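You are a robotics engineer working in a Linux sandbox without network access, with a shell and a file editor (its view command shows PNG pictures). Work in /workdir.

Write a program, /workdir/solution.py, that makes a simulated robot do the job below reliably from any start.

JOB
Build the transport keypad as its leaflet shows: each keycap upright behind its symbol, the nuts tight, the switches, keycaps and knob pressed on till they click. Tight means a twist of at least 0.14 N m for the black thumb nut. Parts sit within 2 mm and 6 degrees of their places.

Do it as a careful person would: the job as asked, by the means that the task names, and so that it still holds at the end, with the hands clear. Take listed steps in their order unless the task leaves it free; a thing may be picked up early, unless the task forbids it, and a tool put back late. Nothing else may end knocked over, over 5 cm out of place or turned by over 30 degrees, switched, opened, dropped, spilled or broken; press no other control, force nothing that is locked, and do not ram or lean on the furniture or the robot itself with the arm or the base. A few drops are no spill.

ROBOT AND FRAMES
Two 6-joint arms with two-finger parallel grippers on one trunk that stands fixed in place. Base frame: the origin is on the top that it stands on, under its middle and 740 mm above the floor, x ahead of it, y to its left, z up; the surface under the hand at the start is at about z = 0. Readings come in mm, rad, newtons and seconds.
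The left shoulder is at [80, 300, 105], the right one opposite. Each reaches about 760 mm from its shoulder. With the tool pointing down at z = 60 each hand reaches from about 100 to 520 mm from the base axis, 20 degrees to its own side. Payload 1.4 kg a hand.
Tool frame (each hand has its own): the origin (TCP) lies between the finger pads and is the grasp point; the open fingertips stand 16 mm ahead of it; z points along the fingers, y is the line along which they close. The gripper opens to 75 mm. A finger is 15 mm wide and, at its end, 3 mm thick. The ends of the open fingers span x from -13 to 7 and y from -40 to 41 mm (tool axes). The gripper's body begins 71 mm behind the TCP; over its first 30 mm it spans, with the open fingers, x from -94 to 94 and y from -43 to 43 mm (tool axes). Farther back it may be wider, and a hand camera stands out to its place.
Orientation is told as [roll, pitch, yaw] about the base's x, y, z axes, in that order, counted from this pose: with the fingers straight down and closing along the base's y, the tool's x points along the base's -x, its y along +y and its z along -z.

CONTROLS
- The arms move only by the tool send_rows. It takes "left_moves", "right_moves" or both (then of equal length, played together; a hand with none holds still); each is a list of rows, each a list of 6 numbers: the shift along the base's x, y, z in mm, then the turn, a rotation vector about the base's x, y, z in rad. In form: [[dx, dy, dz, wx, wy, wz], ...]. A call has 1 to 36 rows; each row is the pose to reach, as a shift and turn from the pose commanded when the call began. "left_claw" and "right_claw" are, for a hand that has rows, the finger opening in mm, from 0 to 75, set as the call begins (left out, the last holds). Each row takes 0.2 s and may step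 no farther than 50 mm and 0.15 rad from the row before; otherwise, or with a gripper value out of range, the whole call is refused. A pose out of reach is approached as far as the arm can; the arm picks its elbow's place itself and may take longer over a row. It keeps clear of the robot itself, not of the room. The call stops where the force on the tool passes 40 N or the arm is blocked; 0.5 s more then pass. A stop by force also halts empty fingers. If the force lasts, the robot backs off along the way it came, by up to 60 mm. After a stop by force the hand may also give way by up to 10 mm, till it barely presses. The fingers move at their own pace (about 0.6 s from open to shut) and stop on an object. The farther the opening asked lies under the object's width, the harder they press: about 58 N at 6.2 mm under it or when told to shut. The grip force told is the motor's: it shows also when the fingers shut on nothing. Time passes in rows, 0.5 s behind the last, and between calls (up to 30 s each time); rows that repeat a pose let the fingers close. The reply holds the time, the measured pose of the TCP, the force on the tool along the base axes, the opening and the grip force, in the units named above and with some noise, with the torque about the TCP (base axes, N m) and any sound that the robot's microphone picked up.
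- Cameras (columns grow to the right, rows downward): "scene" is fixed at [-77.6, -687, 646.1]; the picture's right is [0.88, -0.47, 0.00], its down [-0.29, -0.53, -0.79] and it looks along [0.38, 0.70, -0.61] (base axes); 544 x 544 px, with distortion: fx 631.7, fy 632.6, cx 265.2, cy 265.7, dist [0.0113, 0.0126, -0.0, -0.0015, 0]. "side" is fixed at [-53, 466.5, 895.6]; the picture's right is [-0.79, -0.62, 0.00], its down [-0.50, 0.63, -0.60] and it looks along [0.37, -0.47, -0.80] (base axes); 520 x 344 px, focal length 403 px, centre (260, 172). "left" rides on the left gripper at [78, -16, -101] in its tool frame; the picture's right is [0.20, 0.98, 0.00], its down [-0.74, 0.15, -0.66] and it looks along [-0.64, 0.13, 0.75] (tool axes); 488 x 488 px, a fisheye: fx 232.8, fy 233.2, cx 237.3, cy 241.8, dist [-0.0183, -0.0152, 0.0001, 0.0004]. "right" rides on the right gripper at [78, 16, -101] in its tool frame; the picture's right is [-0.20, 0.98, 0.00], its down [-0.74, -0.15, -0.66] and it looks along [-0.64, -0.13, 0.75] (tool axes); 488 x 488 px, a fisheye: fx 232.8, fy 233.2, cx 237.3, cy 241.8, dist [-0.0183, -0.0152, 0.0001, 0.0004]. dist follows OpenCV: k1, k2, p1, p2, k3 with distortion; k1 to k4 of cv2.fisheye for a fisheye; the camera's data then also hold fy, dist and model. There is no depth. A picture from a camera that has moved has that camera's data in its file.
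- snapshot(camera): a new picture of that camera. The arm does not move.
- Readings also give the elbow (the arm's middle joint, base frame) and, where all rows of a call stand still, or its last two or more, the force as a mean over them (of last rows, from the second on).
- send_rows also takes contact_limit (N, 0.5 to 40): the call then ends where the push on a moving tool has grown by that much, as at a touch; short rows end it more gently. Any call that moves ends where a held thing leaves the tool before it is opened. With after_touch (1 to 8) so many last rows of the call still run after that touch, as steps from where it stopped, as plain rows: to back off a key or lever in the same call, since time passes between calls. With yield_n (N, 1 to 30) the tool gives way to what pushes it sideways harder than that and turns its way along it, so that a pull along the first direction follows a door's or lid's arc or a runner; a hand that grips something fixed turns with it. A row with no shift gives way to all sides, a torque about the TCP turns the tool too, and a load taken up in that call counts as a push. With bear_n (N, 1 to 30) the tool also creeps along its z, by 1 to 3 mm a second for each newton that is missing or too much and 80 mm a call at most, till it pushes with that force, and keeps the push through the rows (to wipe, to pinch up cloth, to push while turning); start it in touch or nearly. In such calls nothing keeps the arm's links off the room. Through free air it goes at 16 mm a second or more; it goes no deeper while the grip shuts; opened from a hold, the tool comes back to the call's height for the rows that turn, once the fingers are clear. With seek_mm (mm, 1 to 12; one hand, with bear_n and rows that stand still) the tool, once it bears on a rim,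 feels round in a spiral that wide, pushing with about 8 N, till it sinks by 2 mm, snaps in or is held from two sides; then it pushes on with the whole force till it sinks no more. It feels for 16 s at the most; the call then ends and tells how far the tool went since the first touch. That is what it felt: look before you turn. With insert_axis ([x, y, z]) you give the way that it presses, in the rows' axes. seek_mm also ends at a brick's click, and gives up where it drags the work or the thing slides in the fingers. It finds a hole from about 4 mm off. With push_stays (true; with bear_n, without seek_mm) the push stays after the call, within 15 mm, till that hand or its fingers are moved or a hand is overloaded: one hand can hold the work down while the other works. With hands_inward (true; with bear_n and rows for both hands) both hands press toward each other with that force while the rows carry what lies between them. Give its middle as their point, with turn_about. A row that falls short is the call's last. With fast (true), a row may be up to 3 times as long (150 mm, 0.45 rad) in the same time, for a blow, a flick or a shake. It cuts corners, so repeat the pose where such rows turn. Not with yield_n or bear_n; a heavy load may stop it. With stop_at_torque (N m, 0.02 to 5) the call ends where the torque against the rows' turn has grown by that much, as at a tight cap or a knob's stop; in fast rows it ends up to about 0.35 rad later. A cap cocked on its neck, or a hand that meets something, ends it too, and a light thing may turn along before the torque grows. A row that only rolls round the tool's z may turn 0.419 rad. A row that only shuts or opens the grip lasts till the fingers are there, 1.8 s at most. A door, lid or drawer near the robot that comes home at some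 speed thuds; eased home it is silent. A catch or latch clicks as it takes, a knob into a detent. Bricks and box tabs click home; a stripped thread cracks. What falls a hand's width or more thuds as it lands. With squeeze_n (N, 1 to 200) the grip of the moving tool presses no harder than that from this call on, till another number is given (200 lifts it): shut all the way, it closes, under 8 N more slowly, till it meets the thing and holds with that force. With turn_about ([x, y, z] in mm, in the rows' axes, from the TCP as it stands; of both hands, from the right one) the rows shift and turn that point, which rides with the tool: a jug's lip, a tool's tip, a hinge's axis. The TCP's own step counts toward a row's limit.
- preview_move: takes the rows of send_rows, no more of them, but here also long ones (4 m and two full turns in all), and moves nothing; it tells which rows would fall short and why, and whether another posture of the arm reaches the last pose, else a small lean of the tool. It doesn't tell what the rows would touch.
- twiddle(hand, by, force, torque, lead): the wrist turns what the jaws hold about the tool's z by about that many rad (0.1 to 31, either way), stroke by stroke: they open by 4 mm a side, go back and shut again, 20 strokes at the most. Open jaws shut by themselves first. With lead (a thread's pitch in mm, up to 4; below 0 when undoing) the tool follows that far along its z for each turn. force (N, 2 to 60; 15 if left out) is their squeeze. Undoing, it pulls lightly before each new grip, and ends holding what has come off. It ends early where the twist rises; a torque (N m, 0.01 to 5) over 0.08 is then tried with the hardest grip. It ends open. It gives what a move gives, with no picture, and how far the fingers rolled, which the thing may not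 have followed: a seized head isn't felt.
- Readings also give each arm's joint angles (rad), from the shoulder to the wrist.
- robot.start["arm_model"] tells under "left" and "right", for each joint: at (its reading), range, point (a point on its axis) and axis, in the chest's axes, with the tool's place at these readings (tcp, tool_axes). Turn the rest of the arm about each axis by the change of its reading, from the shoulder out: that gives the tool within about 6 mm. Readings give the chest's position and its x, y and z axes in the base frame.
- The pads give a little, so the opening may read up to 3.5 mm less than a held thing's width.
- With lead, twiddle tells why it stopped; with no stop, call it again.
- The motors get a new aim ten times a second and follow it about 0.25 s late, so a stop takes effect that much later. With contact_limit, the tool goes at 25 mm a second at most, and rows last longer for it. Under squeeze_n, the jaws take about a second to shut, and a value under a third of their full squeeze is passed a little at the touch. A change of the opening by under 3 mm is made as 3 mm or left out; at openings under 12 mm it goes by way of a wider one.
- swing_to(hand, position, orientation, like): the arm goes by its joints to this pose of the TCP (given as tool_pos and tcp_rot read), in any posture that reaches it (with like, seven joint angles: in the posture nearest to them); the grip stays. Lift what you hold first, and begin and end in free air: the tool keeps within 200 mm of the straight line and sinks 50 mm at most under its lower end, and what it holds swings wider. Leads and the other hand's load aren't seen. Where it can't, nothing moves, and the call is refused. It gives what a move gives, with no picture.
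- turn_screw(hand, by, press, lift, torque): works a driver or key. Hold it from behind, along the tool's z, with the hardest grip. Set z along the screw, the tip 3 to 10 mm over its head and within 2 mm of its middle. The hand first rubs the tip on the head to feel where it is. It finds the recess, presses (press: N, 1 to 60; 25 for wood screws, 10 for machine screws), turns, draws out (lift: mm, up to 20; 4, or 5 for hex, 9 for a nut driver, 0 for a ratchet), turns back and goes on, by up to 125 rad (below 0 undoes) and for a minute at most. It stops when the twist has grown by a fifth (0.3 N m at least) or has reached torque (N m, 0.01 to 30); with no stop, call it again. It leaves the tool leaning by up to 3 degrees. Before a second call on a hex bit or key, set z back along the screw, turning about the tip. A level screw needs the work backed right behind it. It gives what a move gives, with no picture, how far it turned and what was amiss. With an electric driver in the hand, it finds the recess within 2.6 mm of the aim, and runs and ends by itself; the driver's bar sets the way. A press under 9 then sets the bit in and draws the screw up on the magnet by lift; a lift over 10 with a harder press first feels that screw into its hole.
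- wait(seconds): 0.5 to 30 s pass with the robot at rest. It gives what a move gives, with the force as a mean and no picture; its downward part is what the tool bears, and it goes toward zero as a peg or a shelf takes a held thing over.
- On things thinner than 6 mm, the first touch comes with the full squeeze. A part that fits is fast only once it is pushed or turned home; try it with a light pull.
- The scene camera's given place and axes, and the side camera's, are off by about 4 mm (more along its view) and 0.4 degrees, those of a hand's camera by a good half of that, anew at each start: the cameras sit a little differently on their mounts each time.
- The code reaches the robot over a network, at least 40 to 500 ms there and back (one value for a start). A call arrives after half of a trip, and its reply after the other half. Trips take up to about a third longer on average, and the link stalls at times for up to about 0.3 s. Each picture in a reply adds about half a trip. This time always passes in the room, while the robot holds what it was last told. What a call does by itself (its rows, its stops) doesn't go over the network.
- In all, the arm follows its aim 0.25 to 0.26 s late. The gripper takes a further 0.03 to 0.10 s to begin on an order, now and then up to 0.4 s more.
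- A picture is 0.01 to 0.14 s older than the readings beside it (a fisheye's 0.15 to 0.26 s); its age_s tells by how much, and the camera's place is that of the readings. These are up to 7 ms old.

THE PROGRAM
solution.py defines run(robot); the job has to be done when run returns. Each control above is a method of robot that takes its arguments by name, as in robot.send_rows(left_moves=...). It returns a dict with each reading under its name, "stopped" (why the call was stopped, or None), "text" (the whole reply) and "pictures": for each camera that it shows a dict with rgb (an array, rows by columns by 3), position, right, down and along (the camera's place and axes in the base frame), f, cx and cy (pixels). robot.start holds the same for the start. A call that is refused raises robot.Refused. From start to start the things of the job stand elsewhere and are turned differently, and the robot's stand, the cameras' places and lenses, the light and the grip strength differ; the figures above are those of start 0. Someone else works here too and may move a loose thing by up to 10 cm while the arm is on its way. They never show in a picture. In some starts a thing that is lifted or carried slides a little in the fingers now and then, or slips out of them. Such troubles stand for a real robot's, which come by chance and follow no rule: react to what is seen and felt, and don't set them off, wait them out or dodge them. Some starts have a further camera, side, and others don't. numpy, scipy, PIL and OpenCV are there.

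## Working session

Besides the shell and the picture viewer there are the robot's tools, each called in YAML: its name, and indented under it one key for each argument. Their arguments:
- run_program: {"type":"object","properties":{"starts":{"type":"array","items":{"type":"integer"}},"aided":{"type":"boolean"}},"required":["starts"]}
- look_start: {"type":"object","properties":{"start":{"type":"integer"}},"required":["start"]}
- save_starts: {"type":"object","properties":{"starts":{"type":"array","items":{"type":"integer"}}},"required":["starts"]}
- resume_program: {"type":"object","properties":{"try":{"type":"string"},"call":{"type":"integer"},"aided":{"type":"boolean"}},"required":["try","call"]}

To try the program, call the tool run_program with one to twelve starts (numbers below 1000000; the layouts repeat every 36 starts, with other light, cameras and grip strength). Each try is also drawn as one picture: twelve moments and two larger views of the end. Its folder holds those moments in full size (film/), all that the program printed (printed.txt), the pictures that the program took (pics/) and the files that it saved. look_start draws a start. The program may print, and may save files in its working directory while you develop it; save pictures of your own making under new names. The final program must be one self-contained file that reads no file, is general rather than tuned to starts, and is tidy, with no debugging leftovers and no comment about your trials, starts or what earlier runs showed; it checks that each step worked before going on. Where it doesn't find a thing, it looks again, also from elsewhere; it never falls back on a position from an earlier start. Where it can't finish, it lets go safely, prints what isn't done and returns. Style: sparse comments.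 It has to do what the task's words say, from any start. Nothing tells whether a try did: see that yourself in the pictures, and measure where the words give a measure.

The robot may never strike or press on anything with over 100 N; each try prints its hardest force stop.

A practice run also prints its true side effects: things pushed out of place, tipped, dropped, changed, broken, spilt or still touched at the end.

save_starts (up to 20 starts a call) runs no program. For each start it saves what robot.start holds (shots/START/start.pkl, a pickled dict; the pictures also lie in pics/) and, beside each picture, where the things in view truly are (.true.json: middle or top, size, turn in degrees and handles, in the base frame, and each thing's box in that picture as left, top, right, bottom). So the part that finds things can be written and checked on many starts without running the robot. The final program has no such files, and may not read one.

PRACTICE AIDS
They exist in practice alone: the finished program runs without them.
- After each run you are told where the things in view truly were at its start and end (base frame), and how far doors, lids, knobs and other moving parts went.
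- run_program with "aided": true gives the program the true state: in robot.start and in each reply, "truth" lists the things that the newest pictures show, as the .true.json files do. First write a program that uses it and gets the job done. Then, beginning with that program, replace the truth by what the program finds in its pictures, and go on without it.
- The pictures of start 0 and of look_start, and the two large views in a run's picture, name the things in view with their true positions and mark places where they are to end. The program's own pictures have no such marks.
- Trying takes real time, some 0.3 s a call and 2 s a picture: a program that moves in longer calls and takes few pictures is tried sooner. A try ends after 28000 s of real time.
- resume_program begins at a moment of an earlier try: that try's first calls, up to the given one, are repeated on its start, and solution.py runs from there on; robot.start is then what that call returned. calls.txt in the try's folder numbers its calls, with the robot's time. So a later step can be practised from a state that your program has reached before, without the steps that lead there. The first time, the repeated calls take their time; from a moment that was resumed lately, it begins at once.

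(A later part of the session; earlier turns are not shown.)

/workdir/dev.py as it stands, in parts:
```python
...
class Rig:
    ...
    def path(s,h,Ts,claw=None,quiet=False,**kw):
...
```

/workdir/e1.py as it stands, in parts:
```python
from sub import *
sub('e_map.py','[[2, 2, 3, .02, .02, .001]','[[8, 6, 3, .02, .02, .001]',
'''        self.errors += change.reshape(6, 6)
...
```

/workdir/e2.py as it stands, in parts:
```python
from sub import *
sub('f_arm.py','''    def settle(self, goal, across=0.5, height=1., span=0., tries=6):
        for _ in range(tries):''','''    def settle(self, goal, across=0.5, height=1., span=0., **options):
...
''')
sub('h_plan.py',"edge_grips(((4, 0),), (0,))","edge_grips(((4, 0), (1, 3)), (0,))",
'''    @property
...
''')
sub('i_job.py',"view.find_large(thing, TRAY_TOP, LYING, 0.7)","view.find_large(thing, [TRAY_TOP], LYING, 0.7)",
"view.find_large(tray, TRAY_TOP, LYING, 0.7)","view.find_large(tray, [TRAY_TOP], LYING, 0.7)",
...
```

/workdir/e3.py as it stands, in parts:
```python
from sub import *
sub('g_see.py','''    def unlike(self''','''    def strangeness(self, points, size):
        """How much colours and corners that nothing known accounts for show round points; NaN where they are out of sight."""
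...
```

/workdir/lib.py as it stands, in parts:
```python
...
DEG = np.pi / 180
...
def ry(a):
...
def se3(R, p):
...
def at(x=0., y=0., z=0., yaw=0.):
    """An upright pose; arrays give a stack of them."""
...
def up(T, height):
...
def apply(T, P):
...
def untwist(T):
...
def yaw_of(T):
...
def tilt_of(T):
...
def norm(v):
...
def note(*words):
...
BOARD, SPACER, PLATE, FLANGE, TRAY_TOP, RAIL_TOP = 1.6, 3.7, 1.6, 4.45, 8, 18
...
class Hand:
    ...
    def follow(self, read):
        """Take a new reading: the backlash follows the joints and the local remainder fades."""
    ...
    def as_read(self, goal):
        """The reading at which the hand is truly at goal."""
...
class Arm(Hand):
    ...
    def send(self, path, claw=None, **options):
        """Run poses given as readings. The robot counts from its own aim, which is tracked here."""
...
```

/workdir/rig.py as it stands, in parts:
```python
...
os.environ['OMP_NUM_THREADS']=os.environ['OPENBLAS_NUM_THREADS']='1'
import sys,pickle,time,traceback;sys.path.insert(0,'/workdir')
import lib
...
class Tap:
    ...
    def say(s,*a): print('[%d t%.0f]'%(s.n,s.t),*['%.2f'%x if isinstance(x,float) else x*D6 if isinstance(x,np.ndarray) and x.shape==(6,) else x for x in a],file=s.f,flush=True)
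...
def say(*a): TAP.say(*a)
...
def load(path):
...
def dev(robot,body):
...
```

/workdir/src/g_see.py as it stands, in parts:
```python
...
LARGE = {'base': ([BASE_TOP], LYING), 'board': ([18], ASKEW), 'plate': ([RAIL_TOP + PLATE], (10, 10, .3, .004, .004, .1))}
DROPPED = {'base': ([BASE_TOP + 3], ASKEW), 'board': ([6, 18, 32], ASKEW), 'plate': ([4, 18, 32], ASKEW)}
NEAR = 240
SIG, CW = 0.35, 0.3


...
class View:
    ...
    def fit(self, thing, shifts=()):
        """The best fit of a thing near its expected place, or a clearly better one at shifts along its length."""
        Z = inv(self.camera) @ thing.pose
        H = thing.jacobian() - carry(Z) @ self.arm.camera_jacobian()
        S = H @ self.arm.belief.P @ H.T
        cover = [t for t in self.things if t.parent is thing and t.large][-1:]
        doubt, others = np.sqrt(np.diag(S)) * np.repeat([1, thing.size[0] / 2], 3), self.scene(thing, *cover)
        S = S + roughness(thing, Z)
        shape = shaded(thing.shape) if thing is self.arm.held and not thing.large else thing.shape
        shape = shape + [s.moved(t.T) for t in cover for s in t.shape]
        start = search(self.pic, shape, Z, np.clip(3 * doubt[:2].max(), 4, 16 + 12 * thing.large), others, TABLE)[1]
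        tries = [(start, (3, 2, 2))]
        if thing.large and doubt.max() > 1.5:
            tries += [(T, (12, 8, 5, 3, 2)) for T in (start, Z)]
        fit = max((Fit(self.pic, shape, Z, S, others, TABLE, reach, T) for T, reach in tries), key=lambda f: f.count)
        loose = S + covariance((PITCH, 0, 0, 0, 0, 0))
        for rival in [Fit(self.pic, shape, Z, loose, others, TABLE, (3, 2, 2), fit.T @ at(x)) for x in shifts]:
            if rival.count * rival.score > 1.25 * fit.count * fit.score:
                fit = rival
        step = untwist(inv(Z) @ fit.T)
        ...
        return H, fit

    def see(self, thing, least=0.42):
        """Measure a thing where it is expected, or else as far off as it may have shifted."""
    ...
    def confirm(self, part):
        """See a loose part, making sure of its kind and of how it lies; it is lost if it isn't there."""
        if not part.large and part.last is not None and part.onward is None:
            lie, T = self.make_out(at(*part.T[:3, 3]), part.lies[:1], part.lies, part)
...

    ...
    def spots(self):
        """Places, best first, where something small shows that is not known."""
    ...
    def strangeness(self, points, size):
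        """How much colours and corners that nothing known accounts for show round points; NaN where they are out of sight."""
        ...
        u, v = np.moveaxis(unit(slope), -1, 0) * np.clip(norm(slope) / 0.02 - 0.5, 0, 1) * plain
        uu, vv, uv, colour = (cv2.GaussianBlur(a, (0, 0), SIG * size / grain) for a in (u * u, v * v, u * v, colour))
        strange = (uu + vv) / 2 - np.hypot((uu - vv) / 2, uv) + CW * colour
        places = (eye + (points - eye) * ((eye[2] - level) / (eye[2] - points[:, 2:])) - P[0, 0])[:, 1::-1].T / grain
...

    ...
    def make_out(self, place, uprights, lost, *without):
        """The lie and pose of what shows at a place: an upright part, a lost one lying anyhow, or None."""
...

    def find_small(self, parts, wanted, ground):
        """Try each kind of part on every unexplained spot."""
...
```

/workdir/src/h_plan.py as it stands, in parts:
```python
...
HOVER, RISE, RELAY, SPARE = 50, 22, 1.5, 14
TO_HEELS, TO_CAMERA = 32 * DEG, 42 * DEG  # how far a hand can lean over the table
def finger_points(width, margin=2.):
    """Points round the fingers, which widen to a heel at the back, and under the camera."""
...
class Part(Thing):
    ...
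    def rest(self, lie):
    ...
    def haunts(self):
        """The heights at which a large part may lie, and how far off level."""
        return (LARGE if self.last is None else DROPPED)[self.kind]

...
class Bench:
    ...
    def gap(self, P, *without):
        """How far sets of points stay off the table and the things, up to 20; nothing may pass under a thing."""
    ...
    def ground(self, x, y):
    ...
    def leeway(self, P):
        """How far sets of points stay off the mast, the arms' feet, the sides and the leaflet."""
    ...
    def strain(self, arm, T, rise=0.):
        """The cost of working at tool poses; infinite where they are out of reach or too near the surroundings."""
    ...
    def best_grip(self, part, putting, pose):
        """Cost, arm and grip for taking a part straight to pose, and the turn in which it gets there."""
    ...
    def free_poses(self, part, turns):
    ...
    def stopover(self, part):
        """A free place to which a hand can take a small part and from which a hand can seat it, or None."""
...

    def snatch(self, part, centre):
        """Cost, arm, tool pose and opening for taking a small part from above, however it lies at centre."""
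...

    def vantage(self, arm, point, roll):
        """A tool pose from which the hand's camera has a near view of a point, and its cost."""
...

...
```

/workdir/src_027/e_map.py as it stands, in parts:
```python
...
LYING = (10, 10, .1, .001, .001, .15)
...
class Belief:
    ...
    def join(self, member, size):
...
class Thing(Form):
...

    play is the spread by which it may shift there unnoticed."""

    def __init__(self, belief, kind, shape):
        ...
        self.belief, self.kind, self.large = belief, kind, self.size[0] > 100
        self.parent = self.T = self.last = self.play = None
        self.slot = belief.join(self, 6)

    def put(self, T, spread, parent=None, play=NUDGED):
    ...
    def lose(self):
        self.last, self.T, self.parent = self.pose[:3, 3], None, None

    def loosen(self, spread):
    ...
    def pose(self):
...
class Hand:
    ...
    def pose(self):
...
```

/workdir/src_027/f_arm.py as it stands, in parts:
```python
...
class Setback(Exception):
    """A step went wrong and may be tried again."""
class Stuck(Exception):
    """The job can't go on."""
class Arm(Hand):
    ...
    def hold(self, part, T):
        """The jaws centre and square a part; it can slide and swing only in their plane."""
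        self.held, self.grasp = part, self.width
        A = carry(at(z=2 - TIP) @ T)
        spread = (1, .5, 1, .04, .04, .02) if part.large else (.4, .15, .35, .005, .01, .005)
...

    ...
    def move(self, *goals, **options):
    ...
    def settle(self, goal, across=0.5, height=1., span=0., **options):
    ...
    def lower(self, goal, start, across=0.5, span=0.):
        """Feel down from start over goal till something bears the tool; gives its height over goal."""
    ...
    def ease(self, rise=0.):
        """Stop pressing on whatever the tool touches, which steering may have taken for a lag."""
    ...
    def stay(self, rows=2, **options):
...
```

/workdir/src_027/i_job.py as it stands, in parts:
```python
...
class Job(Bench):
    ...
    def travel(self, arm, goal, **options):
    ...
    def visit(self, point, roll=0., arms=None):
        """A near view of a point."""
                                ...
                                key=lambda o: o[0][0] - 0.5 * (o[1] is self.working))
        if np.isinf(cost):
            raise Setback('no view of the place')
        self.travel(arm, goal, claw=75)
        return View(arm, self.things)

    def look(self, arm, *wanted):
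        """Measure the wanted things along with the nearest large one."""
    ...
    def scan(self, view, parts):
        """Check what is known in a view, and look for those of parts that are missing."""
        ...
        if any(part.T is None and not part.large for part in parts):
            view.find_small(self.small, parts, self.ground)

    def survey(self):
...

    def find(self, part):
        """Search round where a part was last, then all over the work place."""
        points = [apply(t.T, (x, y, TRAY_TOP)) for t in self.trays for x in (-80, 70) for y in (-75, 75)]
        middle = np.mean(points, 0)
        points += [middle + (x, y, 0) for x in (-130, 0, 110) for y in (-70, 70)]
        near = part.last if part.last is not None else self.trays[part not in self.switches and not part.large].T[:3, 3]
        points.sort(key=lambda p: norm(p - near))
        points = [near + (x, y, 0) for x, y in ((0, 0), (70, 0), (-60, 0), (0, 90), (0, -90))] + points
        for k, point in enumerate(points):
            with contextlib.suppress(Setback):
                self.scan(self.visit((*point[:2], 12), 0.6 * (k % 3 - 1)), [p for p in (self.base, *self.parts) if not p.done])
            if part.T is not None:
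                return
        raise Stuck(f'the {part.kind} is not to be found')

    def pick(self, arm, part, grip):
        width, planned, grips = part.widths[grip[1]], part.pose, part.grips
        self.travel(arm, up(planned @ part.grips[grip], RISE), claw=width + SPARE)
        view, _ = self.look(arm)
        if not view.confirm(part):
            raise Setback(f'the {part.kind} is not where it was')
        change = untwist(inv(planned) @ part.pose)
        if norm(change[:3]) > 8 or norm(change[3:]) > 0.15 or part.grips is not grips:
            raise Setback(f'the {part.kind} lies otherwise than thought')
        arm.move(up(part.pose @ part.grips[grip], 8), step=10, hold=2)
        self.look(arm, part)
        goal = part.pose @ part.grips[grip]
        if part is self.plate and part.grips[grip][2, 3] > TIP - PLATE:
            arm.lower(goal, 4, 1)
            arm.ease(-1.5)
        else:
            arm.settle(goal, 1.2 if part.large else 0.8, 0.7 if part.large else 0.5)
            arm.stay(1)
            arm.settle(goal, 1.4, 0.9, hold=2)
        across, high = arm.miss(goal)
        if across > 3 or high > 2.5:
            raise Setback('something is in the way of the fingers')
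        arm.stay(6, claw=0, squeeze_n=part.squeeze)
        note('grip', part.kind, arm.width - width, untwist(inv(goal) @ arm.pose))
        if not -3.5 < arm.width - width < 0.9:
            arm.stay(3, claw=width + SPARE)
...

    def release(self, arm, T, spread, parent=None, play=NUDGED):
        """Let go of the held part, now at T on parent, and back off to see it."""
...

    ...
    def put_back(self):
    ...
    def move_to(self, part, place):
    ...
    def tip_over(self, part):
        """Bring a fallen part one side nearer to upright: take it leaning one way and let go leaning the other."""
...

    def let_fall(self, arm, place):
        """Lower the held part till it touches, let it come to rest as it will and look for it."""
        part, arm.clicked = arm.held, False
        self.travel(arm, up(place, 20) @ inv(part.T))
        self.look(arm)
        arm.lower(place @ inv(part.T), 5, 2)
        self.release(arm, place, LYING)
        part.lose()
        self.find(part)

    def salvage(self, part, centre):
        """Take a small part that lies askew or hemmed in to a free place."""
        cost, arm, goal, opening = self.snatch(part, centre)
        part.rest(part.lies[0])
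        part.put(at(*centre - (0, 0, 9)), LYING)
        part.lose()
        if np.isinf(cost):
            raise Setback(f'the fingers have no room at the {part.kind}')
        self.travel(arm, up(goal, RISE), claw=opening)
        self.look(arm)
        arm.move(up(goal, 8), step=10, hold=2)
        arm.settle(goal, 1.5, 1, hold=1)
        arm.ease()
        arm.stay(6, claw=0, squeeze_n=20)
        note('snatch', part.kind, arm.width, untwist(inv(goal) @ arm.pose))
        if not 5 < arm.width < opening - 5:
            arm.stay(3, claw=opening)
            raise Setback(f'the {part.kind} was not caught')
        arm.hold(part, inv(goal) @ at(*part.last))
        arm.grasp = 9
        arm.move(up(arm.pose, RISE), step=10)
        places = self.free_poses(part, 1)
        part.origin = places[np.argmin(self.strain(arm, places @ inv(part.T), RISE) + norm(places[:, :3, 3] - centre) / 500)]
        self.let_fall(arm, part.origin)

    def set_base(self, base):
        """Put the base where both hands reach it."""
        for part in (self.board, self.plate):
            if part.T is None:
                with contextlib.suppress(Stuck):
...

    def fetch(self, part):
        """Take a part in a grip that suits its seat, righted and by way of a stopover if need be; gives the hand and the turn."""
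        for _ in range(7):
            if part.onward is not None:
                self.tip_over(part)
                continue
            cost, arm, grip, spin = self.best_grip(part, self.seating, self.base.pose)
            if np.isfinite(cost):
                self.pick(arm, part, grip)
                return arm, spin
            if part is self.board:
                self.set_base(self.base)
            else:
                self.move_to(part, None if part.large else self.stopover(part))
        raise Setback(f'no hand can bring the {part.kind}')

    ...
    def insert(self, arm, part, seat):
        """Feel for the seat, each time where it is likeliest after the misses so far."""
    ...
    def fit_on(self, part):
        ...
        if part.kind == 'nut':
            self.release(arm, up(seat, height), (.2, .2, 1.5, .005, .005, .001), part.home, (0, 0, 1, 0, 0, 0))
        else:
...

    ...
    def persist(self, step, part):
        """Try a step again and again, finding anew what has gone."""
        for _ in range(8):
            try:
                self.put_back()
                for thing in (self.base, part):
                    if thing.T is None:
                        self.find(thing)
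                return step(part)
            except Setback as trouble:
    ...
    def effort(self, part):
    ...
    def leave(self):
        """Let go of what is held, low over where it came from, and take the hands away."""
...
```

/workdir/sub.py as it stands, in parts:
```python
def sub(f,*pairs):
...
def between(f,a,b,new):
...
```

```bash
cd /workdir; cat > /tmp/ch2.py <<'EOF'
import sys; sys.path.insert(0,'/workdir')
from sub import *
sub('e_map.py',
'''    play is the spread by which it may shift there unnoticed."""''',
'''    play is the spread by which it may shift there unnoticed; trail holds the places where it was missed since it was last held."""''',
"""        self.parent = self.T = self.last = self.play = None
        self.slot = belief.join(self, 6)
""","""        self.parent = self.T = self.play = None
        self.slot, self.trail = belief.join(self, 6), []
""",
"""        self.last, self.T, self.parent = self.pose[:3, 3], None, None
""","""        self.trail.append(apply(self.pose, (0, 0, 8)))
        self.T = self.parent = None
""")
sub('f_arm.py',
"        self.held, self.grasp = part, self.width\n","        self.held, self.grasp, part.trail = part, self.width, []\n")
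sub('g_see.py',
"SIG, CW = 0.35, 0.3\n","",
"SIG * size / grain","0.35 * size / grain",
"CW * colour","0.3 * colour",
"> 1.25 * fit.count","> 1.15 * fit.count",
"if not part.large and part.last is not None and part.onward is None:","if not part.large and part.trail and part.onward is None:")
between('g_see.py',"    def find_small(",None,'''    def find_small(self, parts, wanted, places):
        """Try each kind of part at every place, but for those where it has been sought in vain."""
        uprights = list(dict.fromkeys(part.lies[0] for part in parts))
        for place in places:
            missing = [p for p in wanted if p.T is None and not p.large and all(norm(q[:2] - place[:2, 3]) > 12 for q in p.trail[1:])]
            if not missing:
                continue
            lie, T = self.make_out(place, uprights, [way for p in missing if p.trail for way in p.lies])
            for part in [p for p in missing if lie in p.lies][:1]:
                part.rest(lie)
                part.put(T, LYING)
                if not self.see(part) or norm((part.T - T)[:2, 3]) > 5:
                    part.T = None
''')
sub('h_plan.py',
"(LARGE if self.last is None else DROPPED)","(DROPPED if self.trail else LARGE)",
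"    def snatch(self, part, centre):",'''    def niches(self, point, size):
        """Places round a point where the middle of something small could rest."""
        steps = np.arange(-110, 111, 2)
        P = np.stack(np.meshgrid(point[0] + steps, point[1] + steps, np.arange(4, 54, 2)), -1).reshape(-1, 1, 3)
        P = P[self.leeway(P) > 25]
        return P[abs(self.gap(P) / size - 0.35) < 0.15, 0]

    def snatch(self, part, centre):''')
sub('i_job.py',
"""            view.find_small(self.small, parts, self.ground)
""","""            places = [at(x, y, self.ground(x, y)) for x, y, z in view.spots() if self.leeway(np.array([[x, y, z]])) > 20]
            view.find_small(self.small, parts, places[:14])
""")
between('i_job.py',"    def find(self, part):","    def pick(",'''    def find(self, part):
        """Search round where a part went missing, then all over the work place. A small one may be salvaged instead."""
        stray, size = bool(part.trail) and not part.large, part.lies[0].size[0]
        if stray and len(part.trail) > 1 and self.salvage(part, part.trail.pop()):
            return
        points = [apply(t.T, (x, y, TRAY_TOP)) for t in self.trays for x in (-80, 70) for y in (-75, 75)]
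        middle = np.mean(points, 0)
        points += [middle + (x, y, 0) for x in (-130, 0, 110) for y in (-70, 70)]
        near = part.trail[0] if part.trail else self.trays[part not in self.switches and not part.large].T[:3, 3]
        points.sort(key=lambda p: norm(p - near))
        points = [near + (x, y, 0) for x, y in ((0, 0), (80, 0), (-70, 0), (0, 100), (0, -100))] + points
        for k, point in enumerate(points):
            niches, marks = self.niches(point, size) if stray else (), []
            for roll in (0, 1, -1) if stray else [0.6 * (k % 3 - 1)]:
                with contextlib.suppress(Setback):
                    view = self.visit((*point[:2], 12), roll)
                    self.scan(view, [p for p in (self.base, *self.parts) if not p.done])
                    if part.T is not None:
                        return
                    marks += [view.strangeness(niches, size)] if len(niches) else []
            if len(marks) > 1 and self.rummage(part, niches, np.array(marks)):
                return
        raise Stuck(f'the {part.kind} is not to be found')

    def rummage(self, part, niches, marks):
        """Reach for a part at the niches that several views have marked most."""
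        size, views = part.lies[0].size[0], np.isfinite(marks).sum(0)
        odds = np.nansum(np.sqrt(np.maximum(marks, 0)), 0) / np.maximum(views, 2.5) * (views > 1)
        for _ in range(3):
            tried = sum(norm((niches - place)[:, :2]) < 0.8 * size for place in part.trail[1:])
            best = (odds * 0.75 ** tried / (1 + (norm(niches - part.trail[0]) / 300) ** 2)).argmax()
            note('rummage', niches[best], odds[best] ** 2, (odds * 0.75 ** tried)[best] ** 2)
            if (odds * 0.75 ** tried)[best] < 0.38:
                break
            weights = np.maximum(odds - 0.9 * odds[best], 0) * (norm(niches - niches[best]) < 0.6 * size)
            if self.salvage(part, weights @ niches / weights.sum()):
                return True
        return False

''')
sub('i_job.py',
"""        self.look(arm, part)
        goal = part.pose @ part.grips[grip]
        if part is self.plate""","""        self.look(arm, part)
        goal = part.pose @ part.grips[grip]
        if part.kind == 'nut' and part.trail and part.onward is None:
            self.feel_nut(arm, part, goal)
        if part is self.plate""",
"""        if across > 3 or high > 2.5:
            raise""","""        if across > 3 or high > 2.5:
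            if part.trail:
                part.lose()
            raise""",
"    def release(self, arm,",'''    def feel_nut(self, arm, nut, goal):
        """A nut looks much the same upside down, but then it is narrow at the top."""
        arm.settle(up(goal, 4), 1, 0.5, hold=1)
        arm.stay(6, claw=0, squeeze_n=10)
        narrow = 10 < arm.width < nut.widths[0] - 4
        note('feel', arm.width)
        arm.stay(3, claw=nut.widths[0] + SPARE)
        if narrow:
            nut.rest(nut.lies[-1])
            raise Setback('the nut lies upside down')

    def release(self, arm,''',
"""        if np.isinf(cost):
            raise Setback(f'no way to move the {part.kind}')
""","""        if np.isinf(cost):
            part.lose()
            raise Setback(f'no way to move the {part.kind}')
""")
between('i_job.py',"    def let_fall(","    def set_base(",'''    def let_fall(self, arm, place):
        """Lower the held part till it touches and let it come to rest as it will."""
        part, arm.clicked = arm.held, False
        self.travel(arm, up(place, 20) @ inv(part.T))
        self.look(arm)
        arm.lower(place @ inv(part.T), 5, 2)
        self.release(arm, place, LYING)
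        part.lose()

    def salvage(self, part, centre):
        """Take a small part that lies askew or hemmed in to a free place; if it lay free before, topple it there."""
        part.trail.append(centre)
        cost, arm, goal, opening = self.snatch(part, centre)
        if np.isinf(cost):
            return False
        self.travel(arm, up(goal, RISE), claw=opening)
        self.look(arm)
        arm.move(up(goal, 8), step=10, hold=2)
        arm.settle(goal, 1.5, 1, hold=1)
        arm.ease()
        arm.stay(6, claw=0, squeeze_n=20)
        note('snatch', part.kind, arm.width, untwist(inv(goal) @ arm.pose))
        if not 5 < arm.width < opening - 5:
            arm.stay(3, claw=opening)
            arm.move(up(arm.pose, RISE), step=15)
            return False
        part.rest(part.lies[0])
        arm.hold(part, inv(goal) @ at(*centre - (0, 0, 9), yaw_of(goal) + np.pi))
        arm.grasp = 9
        arm.move(up(arm.pose, RISE), step=10)
        places = self.free_poses(part, 1)
        distance = norm(places[:, :2, 3] - centre[:2])
        if distance.min() < 12:
            places = places @ se3(ry(TO_CAMERA * -1), (0, 0, 9)) @ at(z=-9)
        part.origin = places[np.argmin(self.strain(arm, places @ inv(part.T), RISE) + distance / 500)]
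        self.let_fall(arm, part.origin)
        return True

''')
sub('i_job.py',
"""        for _ in range(7):
            if part.onward is not None:
                self.tip_over(part)
                continue
            cost, arm, grip, spin = self.best_grip(part, self.seating, self.base.pose)
            if np.isfinite(cost):
                self.pick(arm, part, grip)
                return arm, spin
            if part is self.board:
                self.set_base(self.base)
            else:
                self.move_to(part, None if part.large else self.stopover(part))
""","""        for _ in range(14):
            if part.T is None:
                self.find(part)
            elif part.onward is not None:
                self.tip_over(part)
            elif np.isfinite(self.effort(part)):
                _, arm, grip, spin = self.best_grip(part, self.seating, self.base.pose)
                self.pick(arm, part, grip)
                return arm, spin
            elif part is self.board:
                self.set_base(self.base)
            else:
                self.move_to(part, None if part.large else self.stopover(part))
""",
"""        for _ in range(8):
            try:
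                self.put_back()
                for thing in (self.base, part):
                    if thing.T is None:
                        self.find(thing)
""","""        for _ in range(10):
            try:
                self.put_back()
                if self.base.T is None:
                    self.find(self.base)
""",
"up(seat, height), (.2","up(seat, min(height, 5)), (.2")
EOF
python3 /tmp/ch2.py; python3 build.py; grep -n "\.last" src/*.py rig.py; grep -h "# lowered nut\|# seated nut\|# in nut" runs/025_*/out.txt | cut -c1-120 | head -50
```

```text
[149 t234] # lowered nut 11.66 [-0.31  0.06] [0. 0.] False
[160 t244] # lowered nut 11.31 [0.37 0.75] [0.6 0. ] False
[168 t251] # lowered nut 11.33 [ 0.6  -0.16] [ 0.6 -0.3] False
[181 t263] # lowered nut 11.30 [-1.33  0.58] [-1.2  0. ] False
[189 t270] # lowered nut 11.29 [-0.85 -0.61] [-0.9 -0.6] False
[201 t281] # lowered nut 11.53 [-0.34 -0.36] [ 0.  -0.9] False
[215 t294] # lowered nut 11.92 [1.36 0.12] [1.5 0. ] False
[224 t302] # lowered nut 11.39 [-0.19 -0.82] [ 0.3 -0.9] False
[232 t309] # lowered nut 11.41 [ 0.72 -1.04] [ 0.9 -0.9] False
[269 t348] # lowered nut 12.45 [-0.62  0.93] [0. 0.] False
[277 t355] # lowered nut 12.36 [-0.37  0.35] [0. 0.] False
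[285 t362] # lowered nut 11.48 [ 0.12 -0.31] [ 0.3 -0.3] False
[295 t372] # lowered nut 11.84 [0.43 0.34] [0.6 0.3] False
[306 t381] # lowered nut 12.03 [-0.84 -0.18] [-0.9 -0.3] False
[314 t388] # lowered nut 12.60 [0.99 0.48] [ 1.2 -0.3] False
[326 t398] # lowered nut 11.95 [ 0.32 -0.23] [ 0.9 -0.6] False
[334 t405] # lowered nut 11.91 [ 1.11 -0.31] [ 1.2 -0.6] False
[343 t413] # lowered nut 11.96 [-2.12  0.72] [-1.5  0.3] False
[381 t453] # lowered nut 12.29 [0.11 0.25] [0. 0.] False
[395 t465] # lowered nut 5.19 [-0.54 -0.2 ] [-0.6 -0.3] False
[395 t465] # in nut 1 [-0.53  0.2  -5.19  0.01 -0.02  0.06]
[399 t469] # seated nut True [ 0.01  0.04  6.09 -0.02  0.01  0.  ]
[525 t679] # lowered nut 4.19 [-0.03 -0.13] [0. 0.] False
[525 t679] # in nut 0 [-0.03  0.13 -4.19 -0.41 -0.24 -0.07]
[529 t683] # seated nut True [-0.09  0.03  5.3  -0.02 -0.03 -0.  ]
[149 t296] # lowered nut 4.46 [-0.2  -0.04] [0. 0.] False
[149 t296] # in nut 0 [-0.22  0.04 -4.46 -0.22 -0.12  0.17]
[153 t301] # seated nut True [ 0.   -0.01  5.35  0.01  0.    0.  ]
[307 t593] # lowered nut 4.96 [ 0.01 -0.26] [0. 0.] False
[307 t593] # in nut 0 [ 0.02  0.26 -4.96  0.29 -0.27 -0.01]
[311 t599] # seated nut True [ 0.   -0.01  5.5   0.02 -0.01  0.  ]
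[150 t229] # lowered nut 4.60 [ 0.13 -0.24] [0. 0.] False
[150 t229] # in nut 0 [ 0.14  0.24 -4.6  -0.15  0.09 -0.42]
[154 t233] # seated nut True [ 0.03  0.02  5.58 -0.02  0.   -0.  ]
[301 t449] # lowered nut 3.58 [ 0.33 -0.79] [0. 0.] False
[301 t449] # in nut 0 [ 0.32  0.79 -3.58 -0.42 -0.1   0.05]
[305 t453] # seated nut True [ 0.    0.04  5.23 -0.02 -0.   -0.  ]
[148 t240] # lowered nut 4.28 [-0.85  0.57] [0. 0.] False
[148 t240] # in nut 0 [-0.84 -0.57 -4.29  0.33 -0.22  0.06]
[152 t244] # seated nut True [ 0.1   0.06  5.28 -0.03  0.02 -0.  ]
[429 t586] # lowered nut 11.70 [ 0.11 -0.23] [0. 0.] False
[438 t595] # lowered nut 12.31 [-0.64 -0.39] [-0.6  0.3] False
[447 t603] # lowered nut 12.51 [-1.03 -0.24] [-0.3  0.6] False
[458 t614] # lowered nut 5.05 [0.39 0.39] [0.6 0.3] False
[458 t614] # in nut 3 [ 0.39 -0.38 -5.05 -0.63 -0.4  -0.08]
[462 t618] # seated nut True [-0.07  0.01  5.25  0.02 -0.01 -0.  ]
[154 t268] # lowered nut 2.59 [-0.14  0.27] [0. 0.] False
[154 t268] # in nut 0 [-0.13 -0.27 -2.59 -0.48 -0.05  0.02]
[158 t273] # seated nut True [ 0.11  0.01  4.76 -0.03  0.03 -0.  ]
[305 t518] # lowered nut 3.75 [-0.69 -0.3 ] [0. 0.] False
```

```bash
cd /workdir; cat > /tmp/ch3.py <<'EOF'
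import sys; sys.path.insert(0,'/workdir')
from sub import *
between('i_job.py',"        for _ in range(3):\n            tried =","    def pick(",'''        for _ in range(3):
            left = odds * 0.75 ** sum(norm((niches - place)[:, :2]) < 0.8 * size for place in part.trail[1:])
            best = (left / (1 + (norm(niches - part.trail[0]) / 300) ** 2)).argmax()
            note('rummage', niches[best], odds[best] ** 2, left[best] ** 2)
            if left[best] < 0.38:
                break
            weights = np.maximum(odds - 0.9 * odds[best], 0) * (norm(niches - niches[best]) < 0.6 * size)
            if self.salvage(part, weights @ niches / weights.sum()):
                return True
        return False

''')
between('i_job.py',"        places = self.free_poses(part, 1)\n        distance","        self.let_fall(arm, part.origin)",'''        again = part.origin is not None and norm(part.origin[:2, 3] - centre[:2]) < 25
        part.origin = self.landing(arm, part, TO_CAMERA * again)
''')
sub('i_job.py',"to a free place; if it lay free before, topple it there.","to a free place; the second time, topple it there.")
sub('h_plan.py',"    def vantage(",'''    def landing(self, arm, part, lean):
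        """A free pose near by, leaning so far, to which a hand can take the small part that it holds."""
        poses = self.free_poses(part, 1) @ se3(ry(-lean), (0, 0, 9)) @ at(z=-9)
        T = poses @ inv(part.T)
        cost = self.strain(arm, T, RISE) + abs(norm(poses[:, :2, 3] - part.pose[:2, 3]) - 50) / 500
        ranked = np.argsort(cost)[:300]
        cramped = self.gap(apply(up(T[ranked], 8), finger_points(arm.width + SPARE)), part) < 2
        return poses[ranked[np.argmin(cost[ranked] + 9 * cramped)]]

    def vantage(''')
EOF
python3 /tmp/ch3.py; python3 build.py
cat > dev_drop2.py <<'EOF'
import sys; sys.path.insert(0,'/workdir')
from rig import *
import rig
Tap.limit=2300
def body(job):
    rng=np.random.default_rng(int(abs(job.arms[0].read[0,3])*100)+1)
    keep=sorted(rng.choice(7,2,replace=False))
    todo=[job.board,job.plate,*job.nuts,*[job.switches[k] for k in keep],*[job.caps[k] for k in keep],job.knob]
    drops=[job.board,job.plate,job.plate,job.board,None][rng.integers(5):][:1]+[todo[k] for k in rng.choice(np.arange(2,9),3,replace=False)]
    drops=[p for p in drops if p];say('PLAN',[p.kind for p in drops])
    route=job.route
    def route2(arm,goal):
        path=route(arm,goal);part=arm.held
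        if part in drops and len(path)>4:
            drops.remove(part)
            k=int(min(rng.uniform(.15,1.3),1)*len(path));w=arm.width
            arm.send(path[:k]);arm.held=None;part.T,part.parent=arm.pose@part.T,None
            arm.send(path[k:k+1] or path[-1:],claw=min(w+8,75));arm.stay(3,claw=0);p=part.T[:3,3];part.lose()
            say('DROP',part.kind,p.round(),apply(inv(job.base.T),p).round())
            raise Setback(f'the {part.kind} slipped out')
        return path
    job.route=route2
    try:
        job.survey();job.persist(job.set_base,job.base)
        for p in todo: job.persist(job.mount,p)
    except (Stuck,Setback) as e: say('STUCK',e);print('STUCK',e)
    else: say('BUILT');print('BUILT')
    job.leave()
def run(robot): dev(robot,body)
EOF
cp dev_drop2.py solution.py; python3 -c "import lib"; cat rp.py
```

```text
# rp.py RUN START... : replay the survey's pictures through the present code; logs in /tmp/rp/START/out.txt
import rig
from rig import *
from show import load_views,run_dir
from ev import compare
class FR: Refused=Exception
first=True
def replay(run,st):
    global first
    V=[v for v in load_views(f'{run}:{st}')];r=FR();r.start=pickle.load(open(run_dir(f'{run}:{st}')+'/calls.pkl','rb'))[0][2]
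    os.makedirs(f'/tmp/rp/{st}',exist_ok=True);os.chdir(f'/tmp/rp/{st}');rig.VIEWS.clear()
    if first: tap(r);first=False
    else: rig.TAP=Tap(r)
    job=Job(r);V=[v for k,v in enumerate(V) if k not in(0,4)][:18];t0=time.process_time()
    def picture(arm):
        v=V.pop(0);assert v['name']==arm.name;arm.follow(v['read']);arm.play=v['play'];arm.width=v['width'];rig.TAP.n=v['n'];return v['pic']
    def visit(point,roll=0,arms=None):
        if not V: raise StopIteration
        return View(job.arms[V[0]['name']=='right'],job.things)
    Arm.picture=picture;Arm.move=lambda *a,**k:None;job.visit=visit
    try: job.survey()
    except StopIteration: pass
    print(st,st%36,compare(st,[(t.kind,t.T) for t in job.things[2:]]),'%.0fs'%(time.process_time()-t0),flush=True)
    del job.visit;save('job',job);finish(job);return job
if __name__=='__main__':
    for st in sys.argv[2:]: replay(int(sys.argv[1]),int(st))
```

```bash
cd /workdir; export OMP_NUM_THREADS=1; python3 rp.py 25 376 | cut -c1-300; cat > t62.py <<'EOF'
from rig import *
job=pickle.load(open('/tmp/rp/376/job.pkl','rb'));p=job.caps[0];lib.note=print
c=apply(p.pose,(0,0,6));p.lose()
t0=time.time();N=job.niches(c,17.6);print(N.shape,time.time()-t0)
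cost,arm,goal,op=job.snatch(p,c);print(cost,arm.name,untwist(goal),op,time.time()-t0)
arm.follow(arm.as_read(goal));arm.width=17;arm.hold(p,inv(goal)@at(*c-(0,0,9),yaw_of(goal)+np.pi))
for lean in(0,TO_CAMERA):
    L=job.landing(arm,p,lean);T=L@inv(p.T);print(untwist(L),tilt_of(T)/DEG,apply(T,(100,0,-100))[2],job.strain(arm,T[None],RISE),time.time()-t0)
p.lose();job.salvage=lambda p,c:(print('salv',c),p.trail.append(c))and False
m=np.exp(-norm(N-N[5000])**2/200)[None].repeat(3,0)*.3
print(job.rummage(p,N,m))
EOF
python3 t62.py
```

```text
376 16 shift L[  7. -10.] R[-1. -1.] ['base d11 y-3 t0', 'board d8 y-2 t-0', 'switch d4 y-3 t0'] 33s
(41362, 3) 0.779456615447998
-0.08994503494726722 right [ 246.52 -249.46   27.      0.81    3.03    0.  ] 35.6 2.2263786792755127
[ 260.   -200.      8.      0.      0.     -1.05] 0.0 130.0 [0.01] 2.3729891777038574
[ 363.01 -285.22   10.31   -0.38   -0.66   -1.  ] 42.0 34.06230464305972 [0.06] 2.50766658782959
rummage [ 328.52 -335.46   16.  ] 0.29999999999999993 0.29999999999999993
salv [ 328.12 -335.42   15.15]
rummage [ 328.52 -335.46   16.  ] 0.29999999999999993 0.16874999999999998
salv [ 328.12 -335.42   15.15]
rummage [ 330.52 -321.46   16.  ] 0.11036383235143267 0.11036383235143267
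False
```

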